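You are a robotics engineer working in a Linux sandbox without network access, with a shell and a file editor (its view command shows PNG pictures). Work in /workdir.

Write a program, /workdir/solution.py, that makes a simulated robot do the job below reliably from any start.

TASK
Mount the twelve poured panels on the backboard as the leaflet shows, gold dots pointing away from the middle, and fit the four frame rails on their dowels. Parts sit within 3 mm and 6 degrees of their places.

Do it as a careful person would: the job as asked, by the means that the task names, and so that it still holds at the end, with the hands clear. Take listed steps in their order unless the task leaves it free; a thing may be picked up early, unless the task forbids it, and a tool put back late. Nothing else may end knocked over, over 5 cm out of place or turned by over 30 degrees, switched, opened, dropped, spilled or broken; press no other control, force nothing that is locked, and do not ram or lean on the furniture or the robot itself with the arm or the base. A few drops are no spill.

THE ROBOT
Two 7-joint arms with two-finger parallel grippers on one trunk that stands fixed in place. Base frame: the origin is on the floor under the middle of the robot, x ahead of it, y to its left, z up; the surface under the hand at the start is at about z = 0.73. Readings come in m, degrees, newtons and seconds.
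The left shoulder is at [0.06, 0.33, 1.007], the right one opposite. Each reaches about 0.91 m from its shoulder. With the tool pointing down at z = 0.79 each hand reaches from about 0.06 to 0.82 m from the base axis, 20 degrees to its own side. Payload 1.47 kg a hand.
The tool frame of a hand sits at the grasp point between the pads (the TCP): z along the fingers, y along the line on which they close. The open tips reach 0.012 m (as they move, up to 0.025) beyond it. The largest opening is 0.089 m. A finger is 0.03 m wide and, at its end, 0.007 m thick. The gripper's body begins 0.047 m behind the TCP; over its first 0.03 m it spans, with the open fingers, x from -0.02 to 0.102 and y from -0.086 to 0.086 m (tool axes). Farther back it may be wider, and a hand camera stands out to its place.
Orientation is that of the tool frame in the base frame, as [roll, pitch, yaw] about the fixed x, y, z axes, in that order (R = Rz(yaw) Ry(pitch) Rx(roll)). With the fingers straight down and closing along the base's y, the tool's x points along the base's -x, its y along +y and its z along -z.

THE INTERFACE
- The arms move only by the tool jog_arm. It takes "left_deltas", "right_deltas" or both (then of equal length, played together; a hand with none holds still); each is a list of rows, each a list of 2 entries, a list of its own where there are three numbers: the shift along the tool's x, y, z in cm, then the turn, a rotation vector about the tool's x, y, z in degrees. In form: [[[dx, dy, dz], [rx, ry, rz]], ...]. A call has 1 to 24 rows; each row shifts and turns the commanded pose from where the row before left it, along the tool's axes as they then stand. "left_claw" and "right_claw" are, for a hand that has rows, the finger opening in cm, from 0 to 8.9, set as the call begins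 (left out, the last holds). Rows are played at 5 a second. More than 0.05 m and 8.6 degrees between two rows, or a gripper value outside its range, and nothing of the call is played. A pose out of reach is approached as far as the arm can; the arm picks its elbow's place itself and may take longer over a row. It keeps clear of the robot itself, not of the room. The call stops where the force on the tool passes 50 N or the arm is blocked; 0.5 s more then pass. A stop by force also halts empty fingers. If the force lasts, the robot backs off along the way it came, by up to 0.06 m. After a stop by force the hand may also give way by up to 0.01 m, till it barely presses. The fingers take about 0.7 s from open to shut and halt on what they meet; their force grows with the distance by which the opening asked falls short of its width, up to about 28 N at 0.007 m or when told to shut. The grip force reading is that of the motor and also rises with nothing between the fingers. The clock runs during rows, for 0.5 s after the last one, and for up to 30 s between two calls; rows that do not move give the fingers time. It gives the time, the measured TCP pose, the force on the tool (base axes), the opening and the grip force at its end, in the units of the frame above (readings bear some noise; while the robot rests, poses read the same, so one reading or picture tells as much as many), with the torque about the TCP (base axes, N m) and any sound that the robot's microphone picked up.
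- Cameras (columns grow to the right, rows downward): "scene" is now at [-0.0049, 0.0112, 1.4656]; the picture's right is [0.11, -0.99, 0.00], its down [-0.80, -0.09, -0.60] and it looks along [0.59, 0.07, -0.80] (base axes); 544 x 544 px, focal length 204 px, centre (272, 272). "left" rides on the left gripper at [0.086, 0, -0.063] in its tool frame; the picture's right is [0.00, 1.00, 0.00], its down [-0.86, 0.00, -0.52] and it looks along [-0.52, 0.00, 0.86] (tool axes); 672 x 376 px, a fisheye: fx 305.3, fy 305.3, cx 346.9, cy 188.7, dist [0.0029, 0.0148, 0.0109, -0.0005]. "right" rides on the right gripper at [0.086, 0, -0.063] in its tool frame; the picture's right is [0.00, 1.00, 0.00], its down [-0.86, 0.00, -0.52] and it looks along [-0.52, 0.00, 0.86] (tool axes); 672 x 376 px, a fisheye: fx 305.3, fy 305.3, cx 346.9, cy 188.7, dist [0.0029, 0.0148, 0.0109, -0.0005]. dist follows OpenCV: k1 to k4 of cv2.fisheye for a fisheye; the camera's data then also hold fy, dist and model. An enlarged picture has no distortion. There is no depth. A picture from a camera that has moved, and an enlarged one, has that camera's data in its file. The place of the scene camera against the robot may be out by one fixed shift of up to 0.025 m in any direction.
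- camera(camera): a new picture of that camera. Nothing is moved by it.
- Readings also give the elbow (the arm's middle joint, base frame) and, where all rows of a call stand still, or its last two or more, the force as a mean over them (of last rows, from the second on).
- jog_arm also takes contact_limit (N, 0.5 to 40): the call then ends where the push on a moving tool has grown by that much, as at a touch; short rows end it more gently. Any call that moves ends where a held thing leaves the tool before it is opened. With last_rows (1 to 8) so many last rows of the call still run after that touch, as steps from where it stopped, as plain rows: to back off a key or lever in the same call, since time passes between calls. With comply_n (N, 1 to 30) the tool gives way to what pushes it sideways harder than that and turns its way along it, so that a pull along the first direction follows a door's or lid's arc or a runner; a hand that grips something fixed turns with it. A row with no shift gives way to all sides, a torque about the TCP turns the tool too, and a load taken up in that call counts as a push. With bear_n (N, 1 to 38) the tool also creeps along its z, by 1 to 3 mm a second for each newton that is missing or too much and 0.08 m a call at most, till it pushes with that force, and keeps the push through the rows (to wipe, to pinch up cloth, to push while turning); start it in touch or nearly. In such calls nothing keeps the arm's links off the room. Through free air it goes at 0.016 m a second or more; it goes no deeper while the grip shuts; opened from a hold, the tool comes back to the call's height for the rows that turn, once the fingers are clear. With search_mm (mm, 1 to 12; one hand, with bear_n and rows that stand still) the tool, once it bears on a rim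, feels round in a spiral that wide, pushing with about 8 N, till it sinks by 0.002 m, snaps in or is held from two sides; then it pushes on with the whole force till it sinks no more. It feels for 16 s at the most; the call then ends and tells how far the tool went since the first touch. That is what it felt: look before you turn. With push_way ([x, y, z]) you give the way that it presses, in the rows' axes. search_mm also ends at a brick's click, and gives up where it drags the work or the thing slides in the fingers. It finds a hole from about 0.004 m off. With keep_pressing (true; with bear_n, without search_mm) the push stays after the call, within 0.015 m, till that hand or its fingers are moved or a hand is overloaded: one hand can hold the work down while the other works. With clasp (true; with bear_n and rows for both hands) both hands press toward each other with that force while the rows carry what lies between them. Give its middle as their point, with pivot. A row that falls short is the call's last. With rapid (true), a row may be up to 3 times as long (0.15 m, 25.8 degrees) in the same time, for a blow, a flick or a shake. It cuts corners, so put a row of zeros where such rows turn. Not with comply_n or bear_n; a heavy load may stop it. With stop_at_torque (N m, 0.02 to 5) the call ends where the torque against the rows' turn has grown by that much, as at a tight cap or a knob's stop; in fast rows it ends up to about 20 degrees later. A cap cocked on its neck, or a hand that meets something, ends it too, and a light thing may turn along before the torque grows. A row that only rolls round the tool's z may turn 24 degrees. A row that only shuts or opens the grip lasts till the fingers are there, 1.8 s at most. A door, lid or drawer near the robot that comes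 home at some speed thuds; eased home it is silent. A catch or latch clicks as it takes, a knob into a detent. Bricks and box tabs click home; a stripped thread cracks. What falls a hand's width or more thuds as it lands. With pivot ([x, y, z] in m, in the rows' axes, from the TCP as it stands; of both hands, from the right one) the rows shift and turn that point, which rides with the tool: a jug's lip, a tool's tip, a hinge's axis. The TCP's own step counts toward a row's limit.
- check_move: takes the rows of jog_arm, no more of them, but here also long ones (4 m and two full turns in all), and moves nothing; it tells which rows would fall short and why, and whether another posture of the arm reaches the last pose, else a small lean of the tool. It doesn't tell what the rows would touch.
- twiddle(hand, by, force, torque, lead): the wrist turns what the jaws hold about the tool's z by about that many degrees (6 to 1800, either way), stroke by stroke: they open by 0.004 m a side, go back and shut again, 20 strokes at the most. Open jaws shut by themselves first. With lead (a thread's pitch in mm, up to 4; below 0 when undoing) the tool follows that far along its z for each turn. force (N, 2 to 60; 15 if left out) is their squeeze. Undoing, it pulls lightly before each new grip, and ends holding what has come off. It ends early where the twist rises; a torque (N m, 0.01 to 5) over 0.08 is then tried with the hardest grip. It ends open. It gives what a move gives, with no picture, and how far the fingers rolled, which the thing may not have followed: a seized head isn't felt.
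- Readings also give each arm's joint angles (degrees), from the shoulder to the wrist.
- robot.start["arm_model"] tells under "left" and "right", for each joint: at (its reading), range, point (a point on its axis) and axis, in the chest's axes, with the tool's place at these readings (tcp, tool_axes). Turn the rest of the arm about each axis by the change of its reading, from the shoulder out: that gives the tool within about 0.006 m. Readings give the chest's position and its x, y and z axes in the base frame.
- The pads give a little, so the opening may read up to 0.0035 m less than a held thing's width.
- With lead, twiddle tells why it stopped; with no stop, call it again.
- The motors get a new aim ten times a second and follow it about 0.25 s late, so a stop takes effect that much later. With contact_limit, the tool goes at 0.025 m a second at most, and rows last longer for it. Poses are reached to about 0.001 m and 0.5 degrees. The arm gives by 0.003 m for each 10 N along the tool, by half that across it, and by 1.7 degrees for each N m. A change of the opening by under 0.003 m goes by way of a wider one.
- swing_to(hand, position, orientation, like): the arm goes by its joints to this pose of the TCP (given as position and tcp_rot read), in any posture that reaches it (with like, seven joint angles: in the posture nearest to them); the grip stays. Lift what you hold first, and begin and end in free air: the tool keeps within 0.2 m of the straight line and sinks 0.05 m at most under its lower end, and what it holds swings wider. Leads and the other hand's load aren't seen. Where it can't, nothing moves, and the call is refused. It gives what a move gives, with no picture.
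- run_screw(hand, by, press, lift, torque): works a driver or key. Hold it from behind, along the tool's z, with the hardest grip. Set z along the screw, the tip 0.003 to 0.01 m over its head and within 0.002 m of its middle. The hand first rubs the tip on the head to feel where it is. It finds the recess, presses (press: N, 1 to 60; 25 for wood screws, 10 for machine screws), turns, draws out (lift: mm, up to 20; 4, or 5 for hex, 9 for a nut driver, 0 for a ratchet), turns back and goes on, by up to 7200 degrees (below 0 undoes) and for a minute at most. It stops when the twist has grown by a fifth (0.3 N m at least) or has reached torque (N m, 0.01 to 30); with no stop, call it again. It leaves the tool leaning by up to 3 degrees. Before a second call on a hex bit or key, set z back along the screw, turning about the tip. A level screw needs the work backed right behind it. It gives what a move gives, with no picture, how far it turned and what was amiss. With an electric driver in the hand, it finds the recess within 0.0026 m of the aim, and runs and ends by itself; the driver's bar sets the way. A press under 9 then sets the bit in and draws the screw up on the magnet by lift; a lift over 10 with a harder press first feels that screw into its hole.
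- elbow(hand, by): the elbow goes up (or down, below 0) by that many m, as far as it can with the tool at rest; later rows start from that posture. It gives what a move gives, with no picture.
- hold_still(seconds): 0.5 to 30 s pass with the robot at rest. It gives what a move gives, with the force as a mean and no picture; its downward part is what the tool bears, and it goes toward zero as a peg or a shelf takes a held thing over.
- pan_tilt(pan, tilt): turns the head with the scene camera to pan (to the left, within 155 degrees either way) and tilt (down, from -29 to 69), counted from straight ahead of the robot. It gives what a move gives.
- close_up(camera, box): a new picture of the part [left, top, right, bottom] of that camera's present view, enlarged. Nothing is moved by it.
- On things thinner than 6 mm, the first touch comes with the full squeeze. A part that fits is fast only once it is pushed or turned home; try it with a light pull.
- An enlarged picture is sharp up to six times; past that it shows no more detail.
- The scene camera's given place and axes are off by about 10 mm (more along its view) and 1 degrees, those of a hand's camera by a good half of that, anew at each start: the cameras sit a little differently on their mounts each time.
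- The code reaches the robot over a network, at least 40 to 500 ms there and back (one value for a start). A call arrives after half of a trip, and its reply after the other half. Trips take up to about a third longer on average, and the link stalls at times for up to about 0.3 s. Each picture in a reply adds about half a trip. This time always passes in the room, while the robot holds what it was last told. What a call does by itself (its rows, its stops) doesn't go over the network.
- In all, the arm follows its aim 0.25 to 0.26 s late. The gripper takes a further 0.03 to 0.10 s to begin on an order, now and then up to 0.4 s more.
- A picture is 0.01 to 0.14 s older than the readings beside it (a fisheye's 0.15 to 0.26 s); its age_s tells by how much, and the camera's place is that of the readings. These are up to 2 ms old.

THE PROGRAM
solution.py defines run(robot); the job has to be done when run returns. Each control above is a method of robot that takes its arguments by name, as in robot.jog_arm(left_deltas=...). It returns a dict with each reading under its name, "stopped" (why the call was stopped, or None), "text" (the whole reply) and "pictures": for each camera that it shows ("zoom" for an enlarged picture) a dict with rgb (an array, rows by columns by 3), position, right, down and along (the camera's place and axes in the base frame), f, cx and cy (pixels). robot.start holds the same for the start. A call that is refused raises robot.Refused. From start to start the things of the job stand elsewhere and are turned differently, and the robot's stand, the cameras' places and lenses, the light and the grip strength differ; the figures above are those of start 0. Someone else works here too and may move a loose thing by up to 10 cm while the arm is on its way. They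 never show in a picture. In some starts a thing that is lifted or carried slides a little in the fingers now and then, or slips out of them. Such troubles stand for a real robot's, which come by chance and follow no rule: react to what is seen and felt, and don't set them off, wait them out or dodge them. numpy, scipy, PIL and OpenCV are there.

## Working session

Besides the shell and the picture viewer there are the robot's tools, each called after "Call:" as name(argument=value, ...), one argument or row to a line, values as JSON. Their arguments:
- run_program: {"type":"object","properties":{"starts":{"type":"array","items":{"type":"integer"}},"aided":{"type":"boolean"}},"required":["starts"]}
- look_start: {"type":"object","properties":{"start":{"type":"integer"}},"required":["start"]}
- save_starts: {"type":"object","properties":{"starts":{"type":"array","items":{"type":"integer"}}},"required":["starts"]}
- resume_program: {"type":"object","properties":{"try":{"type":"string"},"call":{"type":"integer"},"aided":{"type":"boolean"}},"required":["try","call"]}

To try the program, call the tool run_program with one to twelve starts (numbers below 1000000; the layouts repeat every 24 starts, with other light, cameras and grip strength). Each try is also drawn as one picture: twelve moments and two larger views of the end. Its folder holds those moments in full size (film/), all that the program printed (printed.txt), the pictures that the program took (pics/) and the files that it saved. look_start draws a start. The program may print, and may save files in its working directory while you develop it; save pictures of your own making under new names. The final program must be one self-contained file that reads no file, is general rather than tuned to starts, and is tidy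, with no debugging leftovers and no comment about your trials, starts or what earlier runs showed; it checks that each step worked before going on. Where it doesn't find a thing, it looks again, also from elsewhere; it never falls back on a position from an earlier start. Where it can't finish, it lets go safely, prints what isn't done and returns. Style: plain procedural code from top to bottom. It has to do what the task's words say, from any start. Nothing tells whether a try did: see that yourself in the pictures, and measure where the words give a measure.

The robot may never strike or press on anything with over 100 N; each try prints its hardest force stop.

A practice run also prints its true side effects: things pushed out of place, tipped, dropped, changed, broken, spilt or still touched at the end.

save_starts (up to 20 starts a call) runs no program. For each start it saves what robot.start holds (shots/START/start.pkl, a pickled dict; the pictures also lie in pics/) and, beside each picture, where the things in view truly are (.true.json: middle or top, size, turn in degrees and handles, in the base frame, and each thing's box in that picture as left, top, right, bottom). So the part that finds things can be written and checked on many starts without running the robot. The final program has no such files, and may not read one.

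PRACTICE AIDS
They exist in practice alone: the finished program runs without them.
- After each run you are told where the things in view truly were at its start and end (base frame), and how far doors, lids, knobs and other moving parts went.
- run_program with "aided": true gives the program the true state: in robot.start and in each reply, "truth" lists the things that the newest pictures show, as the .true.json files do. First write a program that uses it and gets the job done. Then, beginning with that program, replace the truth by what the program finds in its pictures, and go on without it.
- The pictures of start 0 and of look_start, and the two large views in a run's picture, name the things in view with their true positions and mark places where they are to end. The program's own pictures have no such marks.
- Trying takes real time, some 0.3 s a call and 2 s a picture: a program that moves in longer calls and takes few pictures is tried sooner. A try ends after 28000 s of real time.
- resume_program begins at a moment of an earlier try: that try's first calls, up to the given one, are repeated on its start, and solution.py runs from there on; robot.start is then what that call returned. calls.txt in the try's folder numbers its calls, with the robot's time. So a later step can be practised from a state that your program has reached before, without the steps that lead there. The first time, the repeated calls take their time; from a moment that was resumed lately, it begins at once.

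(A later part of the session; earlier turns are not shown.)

```bash
cd /workdir && wc -l src/*.py rec.py && cat src/p0_head.py src/p1_geo.py src/p2_move.py
```

```text
   54 src/p0_head.py
  235 src/p1_geo.py
  305 src/p2_move.py
  131 src/p3a_board.py
  122 src/p3b_see.py
  107 src/p3c_rails.py
  107 src/p3d_survey.py
  175 src/p4_plan.py
  268 src/p5_job.py
   53 rec.py
 1557 total
"""Mounts the twelve poured panels and the four frame rails on the backboard.

Poses are 4 x 4 matrices in the base frame; lengths are in m and angles in degrees.
The board's frame lies on the middle of its top, with x away from the robot and z up.
A part's frame lies in its middle, with z up as it is mounted; a rail runs along its x.
"""
import itertools

import cv2
import numpy as np
from numpy.linalg import inv, norm
from scipy.spatial.transform import Rotation

HANDS = ("left", "right")
OUTWARD = {"left": 1, "right": -1}

# The kit.
PANEL = np.array([0.025, 0.025, 0.008])         # half sizes
PAINT = np.array([0.02475, 0.02475, 0.0])       # a panel's painted face
LONG_RAIL = np.array([0.149, 0.009, 0.014])
SHORT_RAIL = np.array([0.0985, 0.009, 0.014])
BOARD = np.array([0.122, 0.154, 0.005])         # with the battens round it
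PITCH = 0.064
CELLS = np.array([(i * PITCH, j * PITCH, 0) for i in (1, 0, -1) for j in (1.5, 0.5, -0.5, -1.5)])
BLOCK = np.array([0.0125, 0.0125, 0.007])        # half widths, and the height of its shoulder
PEG_HEIGHT = 0.012                              # of the blocks and dowels, at most
HOLE_INSET = (0.0385, 0.049)                    # from the ends of a short and of a long rail
MAT_THICKNESS = 0.011
TABLE_GUESS = 0.73
FRAME = np.array([0.117, 0.149, 0.0])           # round the finished work
SKETCH_SCALE = 0.441                            # of the leaflet's picture from above
SHEET = np.array([0.149, 0.21, 0.03])           # the leaflet on its stand
SHEET_MIDDLE = (0.085, 0.127, -0.03)            # from that picture's middle

# The hand.
OPEN = 0.089
FINGER_HALF_WIDTH = 0.015
HOVER = 0.065
STRETCH_MARGIN = 0.006
ROLLS = np.array([0, 8, -8, 16, -16, 24, -24])
REGRIP_COST = 3.0

# Seeing.
FACE_STEP = 0.001
HOLE_DARKNESS = 0.2
LOOSE = np.array([0.01, 0.01, 0.01, 0.25, 0.25, 0.25])    # how far a pose may be out, in m and radians

state = {}


class Trouble(Exception):
    """A step didn't work; the message says which."""


# ---------------------------------------------------------------- geometry

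def shift(x=0.0, y=0.0, z=0.0):
    pose = np.eye(4)
    pose[:3, 3] = x, y, z
    return pose


def twist(six):
    """The pose with this shift and this rotation vector (radians)."""
    pose = shift(*six[:3])
    pose[:3, :3] = cv2.Rodrigues(np.array(six[3:], float))[0]
    return pose


def turn(axis, degrees):
    return twist(np.radians(degrees) * np.eye(6)[3 + "xyz".index(axis)])


def six_of(pose):
    return np.r_[pose[:3, 3], Rotation.from_matrix(pose[:3, :3]).as_rotvec()]


def apart(a, b):
    """Distance and angle between two poses."""
    six = six_of(inv(a) @ b)
    return norm(six[:3]), np.degrees(norm(six[3:]))


def moved_to(pose, position):
    return shift(*(position - pose[:3, 3])) @ pose


def apply(pose, points):
    return np.asarray(points) @ pose[:3, :3].T + pose[:3, 3]


def tilt_of(pose):
    return np.degrees(np.arccos(np.clip(pose[2, 2], -1, 1)))


def corners(half):
    return np.array(list(itertools.product((-1, 1), repeat=3))) * half


def box_points(low, high, step):
    """Points all over the faces of a box."""
    ticks = [np.linspace(a, b, 2 + int(abs(b - a) / step)) for a, b in zip(low, high)]
    points = np.stack(np.meshgrid(*ticks), -1).reshape(-1, 3)
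    return points[(np.isclose(points, low) | np.isclose(points, high)).any(1)]


def gap(points, boxes):
    """Least distance from the points to the boxes (pose, half size); negative inside one."""
    middle = (points.min(0) + points.max(0)) / 2
    radius = norm(points - middle, axis=1).max()
    least = 0.05
    for pose, half in boxes:
        if (np.abs((middle - pose[:3, 3]) @ pose[:3, :3]) - half).max() - radius < least:
            out = np.abs((points - pose[:3, 3]) @ pose[:3, :3]) - half
            least = min(least, (norm(np.maximum(out, 0), axis=1) + np.minimum(out.max(1), 0)).min())
    return least


DOWN = turn("y", 180)


# ---------------------------------------------------------------- the arms' geometry

def learn_arms(start):
    chest = shift(*start["chest position"])
    chest[:3, :3] = np.array(start["chest axes"]).T
    for hand in HANDS:
        model = start["arm_model"][hand]
        axes = np.array(model["axis"]) @ chest[:3, :3].T
        axes /= norm(axes, axis=1)[:, None]
        points = apply(chest, model["point"])
        tip = shift(*model["tcp"])
        tip[:3, :3] = Rotation.from_matrix(np.array(model["tool_axes"]).T).as_matrix()
        tip = chest @ tip
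        wrist = apply(inv(tip), points[4])
        state[hand] = {
            "at": np.array(model["at"]), "range": np.array(model["range"]), "axes": axes,
            "points": points, "tip": tip, "cross": np.cross(np.eye(3), axes[:, None]),
            "shoulder": points[1], "wrist back": -wrist[2], "wrist out": norm(wrist[:2]),
            "length": norm(points[3] - points[1]) + norm(points[4] - points[3]), "load": None}


def forward(hand, angles):
    """The tool's pose, and each joint's point and axis, at these joint angles."""
    arm = state[hand]
    change = np.radians(angles - arm["at"])[:, None, None]
    turns = np.eye(3) + np.sin(change) * arm["cross"] + (1 - np.cos(change)) * arm["cross"] @ arm["cross"]
    pose, points, axes = np.eye(4), np.empty((7, 3)), np.empty((7, 3))
    for k in range(7):
        points[k], axes[k] = apply(pose, arm["points"][k]), pose[:3, :3] @ arm["axes"][k]
        pose[:3, :3] = pose[:3, :3] @ turns[k]
        pose[:3, 3] = points[k] - pose[:3, :3] @ arm["points"][k]
    return pose @ arm["tip"], points, axes


def spare_reach(hand, poses):
    """How much longer the arm could stretch at these tool poses."""
    arm = state[hand]
    way = poses[..., :3, 2]
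    line = poses[..., :3, 3] - arm["wrist back"] * way - arm["shoulder"]
    along = (line * way).sum(-1)
    across = norm(line - along[..., None] * way, axis=-1) - arm["wrist out"]
    return arm["length"] - STRETCH_MARGIN - np.hypot(along, across)


def posture(hand, pose, like=None):
    """Joint angles for a tool pose, with the elbow up and never out to the side; or None."""
    if spare_reach(hand, pose) < 0:
        return None
    arm, side = state[hand], OUTWARD[hand]
    line = pose[:3, 3] - arm["wrist back"] * pose[:3, 2] - arm["shoulder"]
    margin = 8 if like is None else -0.5
    if like is None:
        far = np.hypot(line[0], line[1])
        like = np.array([np.degrees(np.arctan2(line[1], line[0])) * arm["axes"][0, 2],
                         150 * (far - 0.42), 0, 200 - 180 * far, 0, 60, 0])
        now, _, axes = forward(hand, like)
        like[6] = np.degrees(np.arctan2(np.cross(now[:3, 0], pose[:3, 0]) @ axes[6], now[:3, 0] @ pose[:3, 0]))
    angles = like.copy()
    elbow_limit = max(side * arm["shoulder"][1] + 0.005, side * (arm["shoulder"][1] + 0.6 * line[1]))
    for _ in range(40):
        now, points, axes = forward(hand, angles)
        excess = max(0.0, side * points[3, 1] - elbow_limit)
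        error = np.r_[pose[:3, 3] - now[:3, 3], 0.3 * cv2.Rodrigues(pose[:3, :3] @ now[:3, :3].T)[0].ravel(),
                      0.004 * np.radians(like[2] - angles[2]), -0.1 * excess]
        slope = np.zeros((8, 7))
        slope[:3], slope[3:6], slope[6, 2] = np.cross(axes, now[:3, 3] - points).T, 0.3 * axes.T, 0.004
        slope[7, :3] = 0.1 * side * np.cross(axes[:3], points[3] - points[:3])[:, 1] * (excess > 0)
        step = np.degrees(np.linalg.solve(slope.T @ slope + 1e-5 * np.eye(7), slope.T @ error))
        angles += step * min(1.0, 20 / (np.abs(step).max() + 1e-9))
        if np.abs(step).max() < 0.3:
            break
    angles[6] = (angles[6] + 180) % 360 - 180
    in_range = np.all(angles > arm["range"][:, 0] + margin) and np.all(angles < arm["range"][:, 1] - margin)
    return angles if norm(error[:6]) < 0.003 and in_range and angles[5] > 15 and angles[3] > 25 else None


def tip_reach(opening):
    """How far the fingertips stand beyond the TCP at this opening."""
    return np.sqrt(0.055 ** 2 - (opening / 2 - 0.009) ** 2) - 0.030


def finger_points(opening):
    key = ("fingers", round(opening, 3))
    if key not in state:
        inner, tip = opening / 2, tip_reach(opening)
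        finger = np.vstack([
            box_points((-FINGER_HALF_WIDTH, inner, tip - 0.02), (FINGER_HALF_WIDTH, inner + 0.007, tip), 0.004),
            box_points((-FINGER_HALF_WIDTH, inner, tip - 0.04), (FINGER_HALF_WIDTH, inner + 0.012, tip - 0.02), 0.01),
            box_points((-0.012, inner, -0.047), (0.012, inner + 0.042, tip - 0.045), 0.012)])
        state[key] = np.vstack([finger, finger * (1, -1, 1)])
    return state[key]


BODY_POINTS = np.vstack([box_points((-0.02, -0.05, -0.077), (0.02, 0.05, -0.047), 0.02),
                         box_points((0.04, -0.03, -0.12), (0.104, 0.03, -0.047), 0.02),
                         box_points((-0.042, -0.056, -0.16), (0.042, 0.056, -0.07), 0.03),
                         box_points((-0.055, -0.055, -0.3), (0.055, 0.055, -0.16), 0.04)])


def parked(hand):
    """Where a hand waits, ahead of its shoulder."""
    return shift(*state[hand]["shoulder"] + (0.25, 0, -0.03)) @ turn("z", 90 * OUTWARD[hand]) @ DOWN


def obstacles(hand, but=None):
    """All that is known to be in a hand's way, as boxes; the other hand counts as parked."""
    parts = [(part["pose"], part["half"]) for part in state["parts"]
             if part is not but and part["pose"] is not None]
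    others = [(shift(*parked(other)[:3, 3] + (-0.1, 0, 0.16)), np.array([0.18, 0.12, 0.2]))
              for other in HANDS if hand not in (other, None)]
    return list(state["furniture"].values()) + parts + others


def room_for_hand(pose, opening, boxes):
    """The fingers' clearance at a pose; the hand's body has to keep 6 mm more."""
    return min(gap(apply(pose, finger_points(opening)), boxes), gap(apply(pose, BODY_POINTS), boxes) - 0.006)


def leg(hand, start, goal, start_angles=None):
    """Tool poses with their postures along a straight line, turning as the joints allow; or None."""
    first = posture(hand, start) if start_angles is None else start_angles
    last = posture(hand, goal)
    if first is None or last is None:
        return None
    count = int(max(apart(start, goal)[0] / 0.04, np.abs(last - first).max() / 15)) + 1
    steps = []
    for share in np.arange(1, count) / count:
        like = first + share * (last - first)
        pose = moved_to(forward(hand, like)[0], start[:3, 3] + share * (goal - start)[:3, 3])
        steps.append((pose, posture(hand, pose, like)))
    steps.append((goal, last))
    before = first
    for _, angles in steps:
        if angles is None or np.abs(angles - before).max() > 100:
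            return None
        before = angles
    return steps


def route(hand, start, goal, opening, load=None, start_angles=None):
    """The lowest clear way between two tool poses; load is (part, its pose in the tool's frame)."""
    part, held = load or (None, None)
    boxes = obstacles(hand, but=part)
    carried = apply(held, box_points(-part["half"], part["half"], 0.012)) if load else None

    def room(pose):
        free = room_for_hand(pose, opening, boxes)
        return min(free, gap(apply(pose, carried), boxes)) if load else free

    needed = min(0.012, room(start) - 0.002, room(goal) - 0.002)
    lane = state["board"][0, 3] - 0.06
    for rise, back in itertools.product((0, 0.03, 0.07, 0.12, 0.18), (1.0, lane, lane - 0.08)):
        height = min(start[2, 3], goal[2, 3]) + rise
        stops = [start] + [moved_to(end, np.array([min(end[0, 3], back), end[1, 3], max(end[2, 3], height)]))
                           for end in (start, goal)] + [goal]
        steps, here, angles = [], start, start_angles
        for stop in stops[1:]:
            if stop is goal or min(np.abs(stop - here).max(), np.abs(stop - goal).max()) > 1e-6:
                more = leg(hand, here, stop, angles)
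                if more is None or any(room(pose) < needed for pose, _ in more):
                    break
                steps.append(more)
                here, angles = more[-1]
        else:
            return steps
    return None


# ---------------------------------------------------------------- moving

def call(name, **arguments):
    state["reply"] = getattr(state["robot"], name)(**arguments)
    return state["reply"]


def reading(hand, name):
    return np.array(state["reply"][f"{hand}_{name}"], float)


def tool(hand):
    pose = shift(*reading(hand, "position"))
    pose[:3, :3] = Rotation.from_euler("xyz", reading(hand, "tcp_rot"), degrees=True).as_matrix()
    return pose


def jog(hand, goal, step=0.02, opening=None, **options):
    """Moves the tool straight to a pose; returns why the move was stopped, or None."""
    start = tool(hand)
    distance, angle = apart(start, goal)
    count = int(max(distance / step, angle / 5)) + 1
    spin = six_of(inv(start) @ goal)[3:] / count
    rows = []
    for k in range(count):
        axes = (start @ twist(np.r_[0, 0, 0, k * spin]))[:3, :3]
        rows.append([(100 * (goal - start)[:3, 3] @ axes / count).tolist(), np.degrees(spin).tolist()])
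    if "contact_limit" not in options:
        rows.append([[0, 0, 0], [0, 0, 0]])
    if opening is not None:
        options[f"{hand}_claw"] = 100 * min(opening, OPEN)
    for first in range(0, len(rows), 24):
        stopped = call("jog_arm", **{f"{hand}_deltas": rows[first:first + 24]}, **options)["stopped"]
        if stopped:
            return stopped
    return None


def settle(hand, goal, within=0.0006):
    """Jogs to a pose and takes out what the arm falls short by."""
    for _ in range(4):
        distance, angle = apart(tool(hand), goal)
        if distance < within and angle < 0.35:
            break
        stopped = jog(hand, goal)
        if stopped:
            raise Trouble(f"the {hand} hand was stopped: {stopped}")


def set_fingers(hand, opening):
    """Opens or shuts the fingers with the tool at rest; returns the opening that they come to."""
    call("jog_arm", **{f"{hand}_deltas": [[[0, 0, 0], [0, 0, 0]]] * 6, f"{hand}_claw": 100 * min(opening, OPEN)})
    return float(reading(hand, "width"))


def swing(hand, pose, angles):
    try:
        stopped = call("swing_to", hand=hand, position=pose[:3, 3].tolist(), like=angles.tolist(),
                       orientation=Rotation.from_matrix(pose[:3, :3]).as_euler("xyz", degrees=True).tolist())["stopped"]
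    except state["robot"].Refused:
        stopped = jog(hand, pose)
    if stopped:
        raise Trouble(f"the {hand} hand was stopped: {stopped}")


def on_course(hand, angles, steps):
    """Whether one swing to the last of these steps keeps the tool and the elbow to those before it."""
    for k, (pose, wanted) in enumerate(steps[:-1]):
        passing, points, _ = forward(hand, angles + (steps[-1][1] - angles) * (k + 1) / len(steps))
        if apart(passing, pose)[0] > 0.008 or OUTWARD[hand] * (points - forward(hand, wanted)[1])[3, 1] > 0.012:
            return False
    return True


def follow(hand, legs):
    """Goes along a route in swings that are short enough to keep to it."""
    for steps in legs:
        while steps:
            count = 1
            while count < len(steps) and on_course(hand, reading(hand, "joint angles"), steps[:count + 1]):
                count += 1
            swing(hand, *steps[count - 1])
            steps = steps[count:]


def route_from_here(hand, goal):
    return route(hand, tool(hand), goal, float(reading(hand, "width")), state[hand]["load"],
                 reading(hand, "joint angles"))


def travel(hand, goal):
    legs = route_from_here(hand, goal)
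    if legs is None:
        raise Trouble(f"the {hand} hand finds no clear way")
    follow(hand, legs)


def park(hand):
    if apart(tool(hand), parked(hand))[0] > 0.01:
        travel(hand, parked(hand))


def work_with(hand):
    """Gets the other hand out of this one's way."""
    park(HANDS[1 - HANDS.index(hand)])


# ---------------------------------------------------------------- pictures

def camera_pose(picture):
    pose = shift(*picture["position"])
    pose[:3, :3] = Rotation.from_matrix(np.column_stack([picture[key] for key in ("right", "down", "along")])).as_matrix()
    return pose


def learn_cameras(start):
    state["lens"], state["mount"], state["balance"] = {}, {}, {}
    for camera, picture in start["pictures"].items():
        state["lens"][camera], state["balance"][camera] = picture, np.ones(3)
        state["mount"][camera] = np.eye(4) if camera == "scene" else inv(tool(camera)) @ camera_pose(picture)


def project(picture, points):
    """Pixel (column, row) of points in the base frame."""
    x, y, z = np.moveaxis(apply(inv(picture["pose"]), points), -1, 0)
    if picture.get("model") == "fisheye":
        radius = np.hypot(x, y) + 1e-12
        angle = np.arctan2(radius, z)
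        scale = angle * np.polyval(np.r_[picture["dist"][::-1], 1], angle ** 2) / radius
    else:
        scale = 1 / np.maximum(z, 1e-6)
    return np.stack([picture["cx"] - 0.5 + picture["f"] * scale * x,
                     picture["cy"] - 0.5 + picture["f"] * scale * y], -1)


def sample(image, pixels):
    """An image's values at pixels; NaN outside it."""
    pixels = np.clip(pixels, -1e4, 1e4).astype(np.float32)
    grid = pixels.reshape(-1, pixels.shape[-2], 2)
    values = cv2.remap(image, grid, None, cv2.INTER_LINEAR, borderValue=(np.nan,) * 4)
    return values.reshape(pixels.shape[:-1] + image.shape[2:])


def plane_points(pose, half_x, half_y, step):
    """A grid of points on a pose's x-y plane, laid out as seen from above with x up."""
    xs, ys = (step * np.arange(int(half / step), -int(half / step) - 1, -1) for half in (half_x, half_y))
    return apply(pose, np.stack(np.broadcast_arrays(xs[:, None], ys[None, :], 0.0), -1))


def smoothed(picture, point, blur):
    """The picture in balanced colours, smoothed over about blur metres at a point."""
    width = blur * picture["f"] / norm(point - picture["pose"][:3, 3])
    level = int(round(2 * np.log2(max(0.5, width))))
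    if level not in picture["smooth"]:
        balanced = picture["rgb"] * state["balance"][picture["camera"]].astype(np.float32)
        picture["smooth"][level] = cv2.GaussianBlur(balanced, (0, 0), 2 ** (level / 2))
    return picture["smooth"][level]


def colours_at(picture, points, blur=0.0):
    return sample(smoothed(picture, points.reshape(-1, 3)[::7].mean(0), blur), project(picture, points))


def mount_base(camera):
    """The pose that a camera's mount is counted from."""
    return camera_pose(state["lens"][camera]) if camera == "scene" else tool(camera)


def whole_view(camera, base):
    """A camera's full view when its mount's base stands at this pose."""
    return dict(state["lens"][camera], camera=camera, pose=base @ state["mount"][camera], smooth={})


def snap(camera, points):
    """An enlarged picture of the part of a camera's view that holds these points."""
    view = whole_view(camera, mount_base(camera))
    size = np.array(view["rgb"].shape[1::-1])
    pixels = project(view, points)
    low = np.clip(pixels.min(0), 0, size - 40)
    high = np.clip(pixels.max(0), low + 40, size)
    picture = state["robot"].close_up(camera=camera, box=np.r_[low, high].round().astype(int).tolist())["pictures"]["zoom"]
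    base = camera_pose(picture) if camera == "scene" else tool(camera)
    return dict(picture, camera=camera, base=base, pose=base @ state["mount"][camera], smooth={})


def in_plain_view(hand, poses, points):
    """For each tool pose, whether the hand's camera sees all the points clear of the fingers."""
    local = np.einsum("nji,nkj->nki", poses[:, :3, :3], points - poses[:, None, :3, 3])
    pixels = project(whole_view(hand, np.eye(4)), local)
    return np.all((pixels > (110, 8)) & (pixels < (585, 236)), axis=(1, 2))


def go_to_see(hand, points, distance, preference=lambda poses: 0.0):
    """Brings a hand's camera to where it sees the points from about this distance; False if it can't."""
    middle, here = points.mean(0), tool(hand)
    spots = [middle + distance * far * (turn("z", azimuth) @ turn("y", slant))[:3, 2]
             for far in (1.0, 1.2) for slant in (0, 12, 24, 36, 48) for azimuth in range(0, 360, 30 if slant else 360)]
    ways = np.array([turn("z", yaw) @ DOWN @ turn("y", lean) for yaw in range(0, 360, 30) for lean in (-12, 0, 12, 24, 36)])
    poses = np.repeat(ways[None], len(spots), 0)
    poses[:, :, :3, 3] = np.array(spots)[:, None] - ways[:, :3, :3] @ state["mount"][hand][:3, 3]
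    poses = np.concatenate([poses.reshape(-1, 4, 4), here[None]])
    sight = (poses @ state["mount"][hand])[:, :3, 3] - middle
    length = norm(sight, axis=1)
    cost = (np.arccos(sight[:, 2] / length) ** 2 + 2 * np.abs(np.log(length / distance)) + 1 + poses[:, 2, 2]
            + 0.3 * norm(poses[:, :3, 3] - here[:3, 3], axis=1) + 0.04 * norm(poses[:, :3, 0] - here[:3, 0], axis=1)
            + preference(poses))
    cost[-1] -= 0.1
    usable = in_plain_view(hand, poses, points) & (spare_reach(hand, poses) > 0.015)
    for index in sorted(np.flatnonzero(usable), key=lambda index: cost[index])[:150]:
        pose = poses[index]
        if index == len(poses) - 1:
            return True
        if room_for_hand(pose, OPEN, obstacles(hand)) > 0.03 and posture(hand, pose) is not None:
            legs = route_from_here(hand, pose)
            if legs:
                work_with(hand)
                follow(hand, legs)
                return True
    return False


def look(hand, points, distance, preference=lambda poses: 0.0):
    """A picture of the points with a hand's camera, or None if it can't be brought to see them."""
    if not go_to_see(hand, points, distance, preference):
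        return None
    set_fingers(hand, OPEN)
    return snap(hand, points)


def nearer_first(point):
    return sorted(HANDS, key=lambda hand: norm(point - state[hand]["shoulder"]))



# ---------------------------------------------------------------- fitting edges

def cut_up(edges, length):
    """Short pieces of edges (pairs of points), clear of their ends, and the edge that each is from."""
    pieces, sources = [], []
    for k, (first, last) in enumerate(edges):
        span = norm(last - first)
        count = int(np.clip(span / length, 2, 14))
        stops = first + np.linspace(0.002, span - 0.002, count + 1)[:, None] * (last - first) / span
        pieces += list(zip(stops, stops[1:]))
        sources += [k] * count
    return np.array(pieces), np.array(sources)


def rim(half, height):
    """The four edges of a level rectangle, clockwise as seen from above."""
    points = np.array([(1, 1, 0), (1, -1, 0), (-1, -1, 0), (-1, 1, 0)]) * half + (0, 0, height)
    return np.stack([points, np.roll(points, -1, 0)], 1)


def find_edges(picture, pieces, reach, weigh=None):
    """Where a picture shows pieces of edges, within reach: pixels, normals and how clearly (0 to 1).

    A normal points to the left of its piece. weigh(right, left) rates the colours on the two sides of an edge.
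    """
    ends = project(picture, pieces)
    middle, way = ends.mean(1), ends[:, 1] - ends[:, 0]
    normal = way[:, ::-1] * (1, -1) / norm(way, axis=1)[:, None]
    ticks = np.linspace(-1.3, 1.3, 53)
    width = reach * picture["f"] / norm(pieces.mean(1) - picture["pose"][:3, 3], axis=1)
    grid = (middle[:, None, None] + (width[:, None] * ticks)[..., None, None] * normal[:, None, None]
            + np.linspace(-0.5, 0.5, 9)[:, None] * way[:, None, None])
    profile = sample(smoothed(picture, pieces.mean((0, 1)), reach / 16), grid).mean(2)
    right, left = profile[:, :-10], profile[:, 10:]
    slope = np.nan_to_num(norm(profile[:, 6:-4] - profile[:, 4:-6], axis=-1))
    contrast = np.nan_to_num(norm(left - right, axis=-1) / (norm(left + right, axis=-1) + 60))
    rating = np.nan_to_num(weigh(right, left)) if weigh else np.ones_like(slope)
    before, here, after = slope[:, :-2], slope[:, 1:-1], slope[:, 2:]
    merit = (here > before) * (here >= after) * here * rating[:, 1:-1] * (1 - 0.5 * ticks[6:-6] ** 2)
    best = np.arange(len(pieces)), merit.argmax(1)
    offset = ticks[6:-6][best[1]] + 0.025 * ((after - before) / np.maximum(2 * here - before - after, 1e-6))[best]
    clear = (merit[best] > 0) * (np.minimum(1, contrast / 0.05) * rating)[:, 1:-1][best]
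    return middle + (np.clip(offset, -1, 1) * width)[:, None] * normal, normal, clear


def edge_errors(picture, points, found):
    """How far points lie from the edges found for them, in mm across the line of sight."""
    pixels, normal, _ = found
    size = 1000 * norm(points - picture["pose"][:3, 3], axis=1) / picture["f"]
    return ((project(picture, points) - pixels) * normal).sum(1) * size


def solve(misfit, values, rounds=8, robust=True):
    """Least squares for errors and values that should both be small; errors well over 1 lose their weight."""
    for k in range(rounds):
        errors = misfit(values)
        slopes = np.column_stack([(misfit(values + change) - errors) / 0.01 for change in 0.01 * np.eye(len(values))])
        weighted = slopes.T * (1 + errors ** 2) ** (-robust * (0.5 if k < 3 else 1.0))
        values = values - np.linalg.solve(weighted @ slopes + np.eye(len(values)), weighted @ errors + values)
    return values


def fit_pose(sightings, guess, spread, start, tolerance=0.25):
    """The pose near a guess that best suits sightings (picture, points in its frame, edges found)."""
    def misfit(scaled):
        pose = guess @ twist(scaled * spread)
        return np.concatenate([edge_errors(picture, apply(pose, points), found) * found[2] / tolerance
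                               for picture, points, found in sightings])

    return guess @ twist(solve(misfit, six_of(inv(guess) @ start) / spread) * spread)
```

```bash
cd /workdir && cat src/p3a_board.py src/p3b_see.py
```

```text
# ---------------------------------------------------------------- the board and the cameras' errors

def match_board(picture, around, reach, yaws, heights):
    """(score, pose) of the board's pattern of blocks within reach of a pose."""
    step, best = 0.003, (-1.0, None)
    local = plane_points(np.eye(4), 0.105, 0.138, step)
    pattern = (np.abs(local[:, :, None] - CELLS).max(-1).min(-1) < BLOCK[0]).astype(np.float32)
    for yaw, height in itertools.product(yaws, heights):
        points = plane_points(around @ turn("z", yaw) @ shift(z=BLOCK[2] + height), 0.105 + reach, 0.138 + reach, step)
        red = colours_at(picture, points, step / 2)[..., 0]
        scores = cv2.matchTemplate(np.nan_to_num(red, nan=np.nanpercentile(red, 25)), pattern, cv2.TM_CCOEFF_NORMED)
        unseen = cv2.matchTemplate(np.isnan(red).astype(np.float32), pattern, cv2.TM_CCORR) / pattern.sum()
        _, score, _, (column, row) = cv2.minMaxLoc(np.where(unseen < 0.2, scores, -1))
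        if score > best[0]:
            middle = points[row + pattern.shape[0] // 2, column + pattern.shape[1] // 2]
            best = score, moved_to(around @ turn("z", yaw), middle - (0, 0, BLOCK[2]))
    return best


def set_board(pose):
    """Takes the board's pose, and with it first guesses of what stands round it."""
    state["board"] = pose
    depth = 2 * BOARD[2] + MAT_THICKNESS
    state["furniture"] = {
        "board": (pose @ shift(z=-BOARD[2]), BOARD),
        "mat": (pose @ shift(-0.055, 0, MAT_THICKNESS / 2 - depth), np.array([0.17, 0.44, MAT_THICKNESS / 2])),
        "table": (pose @ shift(0.1, 0, -depth - 0.2), np.array([0.37, 0.6, 0.2])),
        "wall": (pose @ shift(y=-1.13), np.array([2.0, 0.5, 2.0])),
        "leaflet": (pose @ shift(0.14, 0, -depth) @ turn("y", 20) @ shift(0.08, 0, 0.13), np.array([0.08, 0.24, 0.13]))}


def find_board():
    """The board's rough pose, from the first pictures or else from all round with the head."""
    around = shift(0.6, 0, TABLE_GUESS + MAT_THICKNESS + 2 * BOARD[2])
    cameras = list(state["lens"])
    for pan in (None, 25, -25, 0):
        if pan is not None:
            call("pan_tilt", pan=pan, tilt=50)
            state["lens"]["scene"] = state["robot"].camera(camera="scene")["pictures"]["scene"]
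            cameras = ["scene"]
        score, pose = max((match_board(whole_view(camera, mount_base(camera)), around, 0.35,
                                       range(-30, 31, 3), (-0.015, 0.015)) for camera in cameras),
                          key=lambda match: match[0])
        if score > 0.65:
            set_board(moved_to(pose, np.r_[pose[:2, 3], around[2, 3]]))
            return
    raise Trouble("the backboard isn't to be seen")


def block_edges(picture, board, reach):
    """The edges of the blocks' shoulders that stand out against the board: points on them, and where they show."""
    pieces, _ = cut_up(np.vstack([rim(BLOCK, BLOCK[2]) + cell for cell in CELLS]), 0.01)
    points = pieces.mean(1)
    outward = np.cross((0, 0, 1), pieces[:, 1] - pieces[:, 0])
    sight = points - apply(inv(board), picture["pose"][:3, 3])
    slope = (sight * outward).sum(1) / norm(outward, axis=1) / -sight[:, 2]
    found = find_edges(picture, apply(board, pieces), reach, lambda inside, outside: inside[..., 0] > 1.3 * outside[..., 0])
    good = (slope > 0) & (slope < 0.95) & (found[2] > 0.5)
    return points[good], [values[good] for values in found]


def fit_cameras(pictures):
    """Fits the board's pose and the cameras' mounts to pictures of the bare board; returns the misfit in mm."""
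    cameras = sorted({picture["camera"] for picture in pictures})
    spread = np.concatenate([[0.1, 0.1, 0.03, 1e-6, 1e-6, 0.3]] + [
        [0.025] * 6 if camera == "scene" else [0.015] * 6 for camera in cameras])
    board, mounts = state["board"], dict(state["mount"])

    def misfit(scaled):
        changes = [twist(six) for six in (scaled * spread).reshape(-1, 6)]
        errors = []
        for picture, (points, found) in zip(pictures, edges):
            camera = picture["camera"]
            view = dict(picture, pose=picture["base"] @ mounts[camera] @ changes[1 + cameras.index(camera)])
            errors.append(edge_errors(view, apply(board @ changes[0], points), found))
        return np.concatenate(errors) / tolerance

    scaled = np.zeros(len(spread))
    edges = [block_edges(picture, picture["board"], 0.007) for picture in pictures]
    for tolerance in (3.0, 0.5, 0.2):
        scaled = solve(misfit, scaled, 5)
        changes = [twist(six) for six in (scaled * spread).reshape(-1, 6)]
        set_board(board @ changes[0])
        for camera, change in zip(cameras, changes[1:]):
            state["mount"][camera] = mounts[camera] @ change
        for picture in pictures:
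            picture.update(pose=picture["base"] @ state["mount"][picture["camera"]], board=state["board"])
        edges = [block_edges(picture, state["board"], 0.002) for picture in pictures]
    return tolerance * np.median(np.abs(misfit(scaled)))


def shows_board(picture):
    """Whether a picture shows the bare board; if so, its grey sets that camera's colour balance."""
    score, picture["board"] = match_board(picture, state["board"], 0.06, range(-4, 5, 2), np.arange(-0.05, 0.051, 0.005))
    if score > 0.65:
        between = apply(picture["board"], CELLS[:8] - (PITCH / 2, 0, 0))
        grey = np.nanmedian(sample(cv2.blur(picture["rgb"].astype(np.float32), (9, 9)), project(picture, between)), 0)
        state["balance"][picture["camera"]] = grey.mean() / grey
    return score > 0.65


def calibrate():
    """Looks at the board from several sides with each hand, and with the head."""
    pictures = []
    for hand in HANDS:
        for yaw, lean in ((190, 24), (190, -12), (270, 12), (0, 24), (90, 0)):
            wanted = (turn("z", yaw * OUTWARD[hand] + 180) @ DOWN @ turn("y", lean))[:3, :3]
            picture = look(hand, apply(state["board"], corners(np.array([0.1, 0.13, 0]))), 0.28,
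                           lambda poses: 3 * (3 - (poses[:, :3, :3] * wanted).sum((1, 2))))
            if picture and shows_board(picture):
                pictures.append(picture)
                fit_cameras(pictures)
        if sum(picture["camera"] == hand for picture in pictures) < 3:
            raise Trouble(f"the {hand} camera doesn't make out the backboard")
        park(hand)
    picture = snap("scene", apply(state["board"], corners(np.array([0.15, 0.18, 0]))))
    state["head is fitted"] = shows_board(picture)
    if fit_cameras(pictures + [picture] * state["head is fitted"]) > 0.5:
        raise Trouble("the pictures of the backboard don't agree")


def begin(robot):
    state.clear()
    state.update(robot=robot, reply=robot.start, parts=[])
    learn_arms(robot.start)
    learn_cameras(robot.start)
    find_board()
    for hand in reversed(HANDS):
        park(hand)



# ---------------------------------------------------------------- the leaflet

def find_sketch(picture):
    """The pose of the leaflet's picture from above, with x up the sheet; or None."""
    local = plane_points(np.eye(4), FRAME[0] - 0.02, FRAME[1] - 0.02, 0.003)
    pattern = (np.abs(local[:, :, None] - CELLS).max(-1).min(-1) < PANEL[0]).astype(np.float32)
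    outline = rim(FRAME, 0)[:, 0] * SKETCH_SCALE
    lens = np.array([[picture["f"], 0, picture["cx"] - 0.5], [0, picture["f"], picture["cy"] - 0.5], [0, 0, 1]])
    blue, best = picture["rgb"][..., 2], (0.55, None)
    for share in (0.45, 0.6, 0.75):
        dark = (blue < share * np.percentile(blue, 90)).astype(np.uint8)
        for contour in cv2.findContours(dark, cv2.RETR_LIST, cv2.CHAIN_APPROX_NONE)[0]:
            quad = cv2.approxPolyDP(contour, 0.02 * len(contour), True)[:, 0].astype(float)
            if len(quad) != 4 or cv2.contourArea(contour) < 3000:
                continue
            quad = quad[np.argsort(np.arctan2(*(quad - quad.mean(0)).T[::-1]))]
            for first in range(4):
                pixels = np.roll(quad, first, 0)
                _, spin, place = cv2.solvePnP(outline, pixels, lens, None, flags=cv2.SOLVEPNP_IPPE)
                pose = picture["pose"] @ twist(np.r_[place.ravel(), spin.ravel()])
                misfit = np.abs(project(picture, apply(pose, outline)) - pixels).max() / len(contour)
                if pose[2, 0] > 0.4 and misfit < 0.005:
                    seen = np.nan_to_num(colours_at(picture, apply(pose, local * SKETCH_SCALE)).max(-1))
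                    best = max(best, (correlation(seen, pattern), pose), key=lambda match: match[0])
    return best[1]


def correlation(a, b):
    a, b = a - a.mean(), b - b.mean()
    return float((a * b).sum() / (norm(a) * norm(b) + 1e-9))


def learn_panels(picture, sketch):
    """Cuts the twelve panels' faces out of the leaflet's picture from above."""
    edges = np.vstack([rim(FRAME, 0)] + [rim(PANEL * (1, 1, 0), 0) + cell for cell in CELLS]) * SKETCH_SCALE
    pieces, _ = cut_up(edges, 0.01)
    for reach in (0.0015, 0.0008):
        sketch = fit_pose([(picture, pieces.mean(1), find_edges(picture, apply(sketch, pieces), reach))],
                          sketch, LOOSE, sketch)
    for k, cell in enumerate(CELLS):
        points = apply(sketch, plane_points(shift(*cell), PANEL[0], PANEL[1], FACE_STEP) * SKETCH_SCALE)
        state["parts"].append({"name": f"panel {k % 4 + 1} of row {k // 4 + 1}", "half": PANEL, "pose": None,
                               "face": colours_at(picture, points),
                               "place": state["board"] @ shift(*cell) @ shift(z=PANEL[2])})
    state["furniture"]["leaflet"] = sketch @ shift(*SHEET_MIDDLE), SHEET


def read_leaflet():
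    """Finds the leaflet behind the board and learns from it which panel goes where, and which way round."""
    for side, distance in ((-0.08, 0.3), (-0.16, 0.33), (0.05, 0.33), (-0.05, 0.42), (0.18, 0.35)):
        area = state["board"] @ shift(0.19, side, 0.03) @ turn("y", -60)
        for hand in nearer_first(area[:3, 3]):
            picture = look(hand, apply(area, corners(np.array([0.075, 0.5 * distance, 0.02]))), distance,
                           lambda poses: 4 * (poses[:, 0, 3] - area[0, 3] + 0.2))
            sketch = find_sketch(picture) if picture else None
            if sketch is not None:
                learn_panels(snap(hand, apply(sketch, corners(FRAME * SKETCH_SCALE * 1.1))), sketch)
                return
    raise Trouble("the leaflet's picture from above isn't to be seen")


# ---------------------------------------------------------------- panels

def face_pattern(colours, blur):
    """A face's colours without their slow changes, such as glare and shade."""
    sharp = cv2.GaussianBlur(colours, (0, 0), blur / FACE_STEP)
    pattern = (sharp - cv2.GaussianBlur(colours, (0, 0), max(0.009, 4 * blur) / FACE_STEP))[1:-1, 1:-1]
    return pattern / (norm(pattern) + 1e-6)


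def face_at(picture, pose):
    points = plane_points(pose @ shift(z=PANEL[2]), PANEL[0], PANEL[1], FACE_STEP)
    return np.nan_to_num(colours_at(picture, points, FACE_STEP / 2))


def face_score(picture, part, pose):
    """How like a panel's face the picture is at a pose, up to 1."""
    seen = face_at(picture, pose)[1:-1, 1:-1]
    face = part["face"][1:-1, 1:-1]
    return min(float((face_pattern(seen, 0.001) * face_pattern(face, 0.001)).sum()), correlation(seen, face))


def fit_panel(picture, part, pose, spread=LOOSE):
    """A panel's pose from a rough one, first by its face, then by its edges; and how well each of these agrees."""
    six = np.zeros(6)
    for blur in (0.003, 0.0012):
        wanted = face_pattern(part["face"], blur)
        six = solve(lambda scaled: 10 * (face_pattern(face_at(picture, pose @ twist(scaled * spread)), blur) - wanted).ravel(),
                    six, robust=False)
    fitted = pose @ twist(six * spread)
    pieces, sources = cut_up(rim(PAINT, PANEL[2]), 0.006)
    for reach in (0.0025, 0.0015, 0.001):
        found = find_edges(picture, apply(fitted, pieces), reach)
        fitted = fit_pose([(picture, pieces.mean(1), found)], pose, spread, fitted)
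    held = found[2] * (np.abs(edge_errors(picture, apply(fitted, pieces.mean(1)), found)) < 0.4)
    sides = np.bincount(sources, held) / np.bincount(sources)
    return fitted, face_score(picture, part, fitted), (sides.mean() + sides.min()) / 2


def spot_panels(picture, area, half, parts):
    """For each of these panels, its likeliest rough pose in an area of a picture, with a score."""
    step, spins = 0.0025, range(0, 360, 15)
    disc = plane_points(np.eye(4), 0.0235, 0.0235, step)
    inside = norm(disc, axis=-1) < 0.0235
    points = plane_points(area @ shift(z=PANEL[2]), *half + PANEL[0], step)
    seen = np.nan_to_num(colours_at(picture, points, 0.0018))
    patches = np.lib.stride_tricks.sliding_window_view(seen, inside.shape, (0, 1))[..., inside]
    faces = np.array([sample(cv2.GaussianBlur(part["face"], (0, 0), 0.0018 / FACE_STEP),
                             (PANEL[0] - apply(turn("z", -spin), disc[inside])[:, 1::-1]) / FACE_STEP).T
                      for part in parts for spin in spins])
    scores = 0
    for axes in (-1, (-2, -1)):
        a, b = ((values - values.mean(axes, keepdims=True)).reshape(-1, faces[0].size) for values in (patches, faces))
        scores = scores + (b / norm(b, axis=1)[:, None]) @ a.T / (2 * norm(a, axis=1) + 50)
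    spots = []
    for table in scores.reshape(len(parts), len(spins), *patches.shape[:2]):
        k, row, column = np.unravel_index(table.argmax(), table.shape)
        middle = points[row + len(disc) // 2, column + len(disc) // 2] - (0, 0, PANEL[2])
        spots.append((table.max(), moved_to(area @ turn("z", spins[k]), middle)))
    return spots
```

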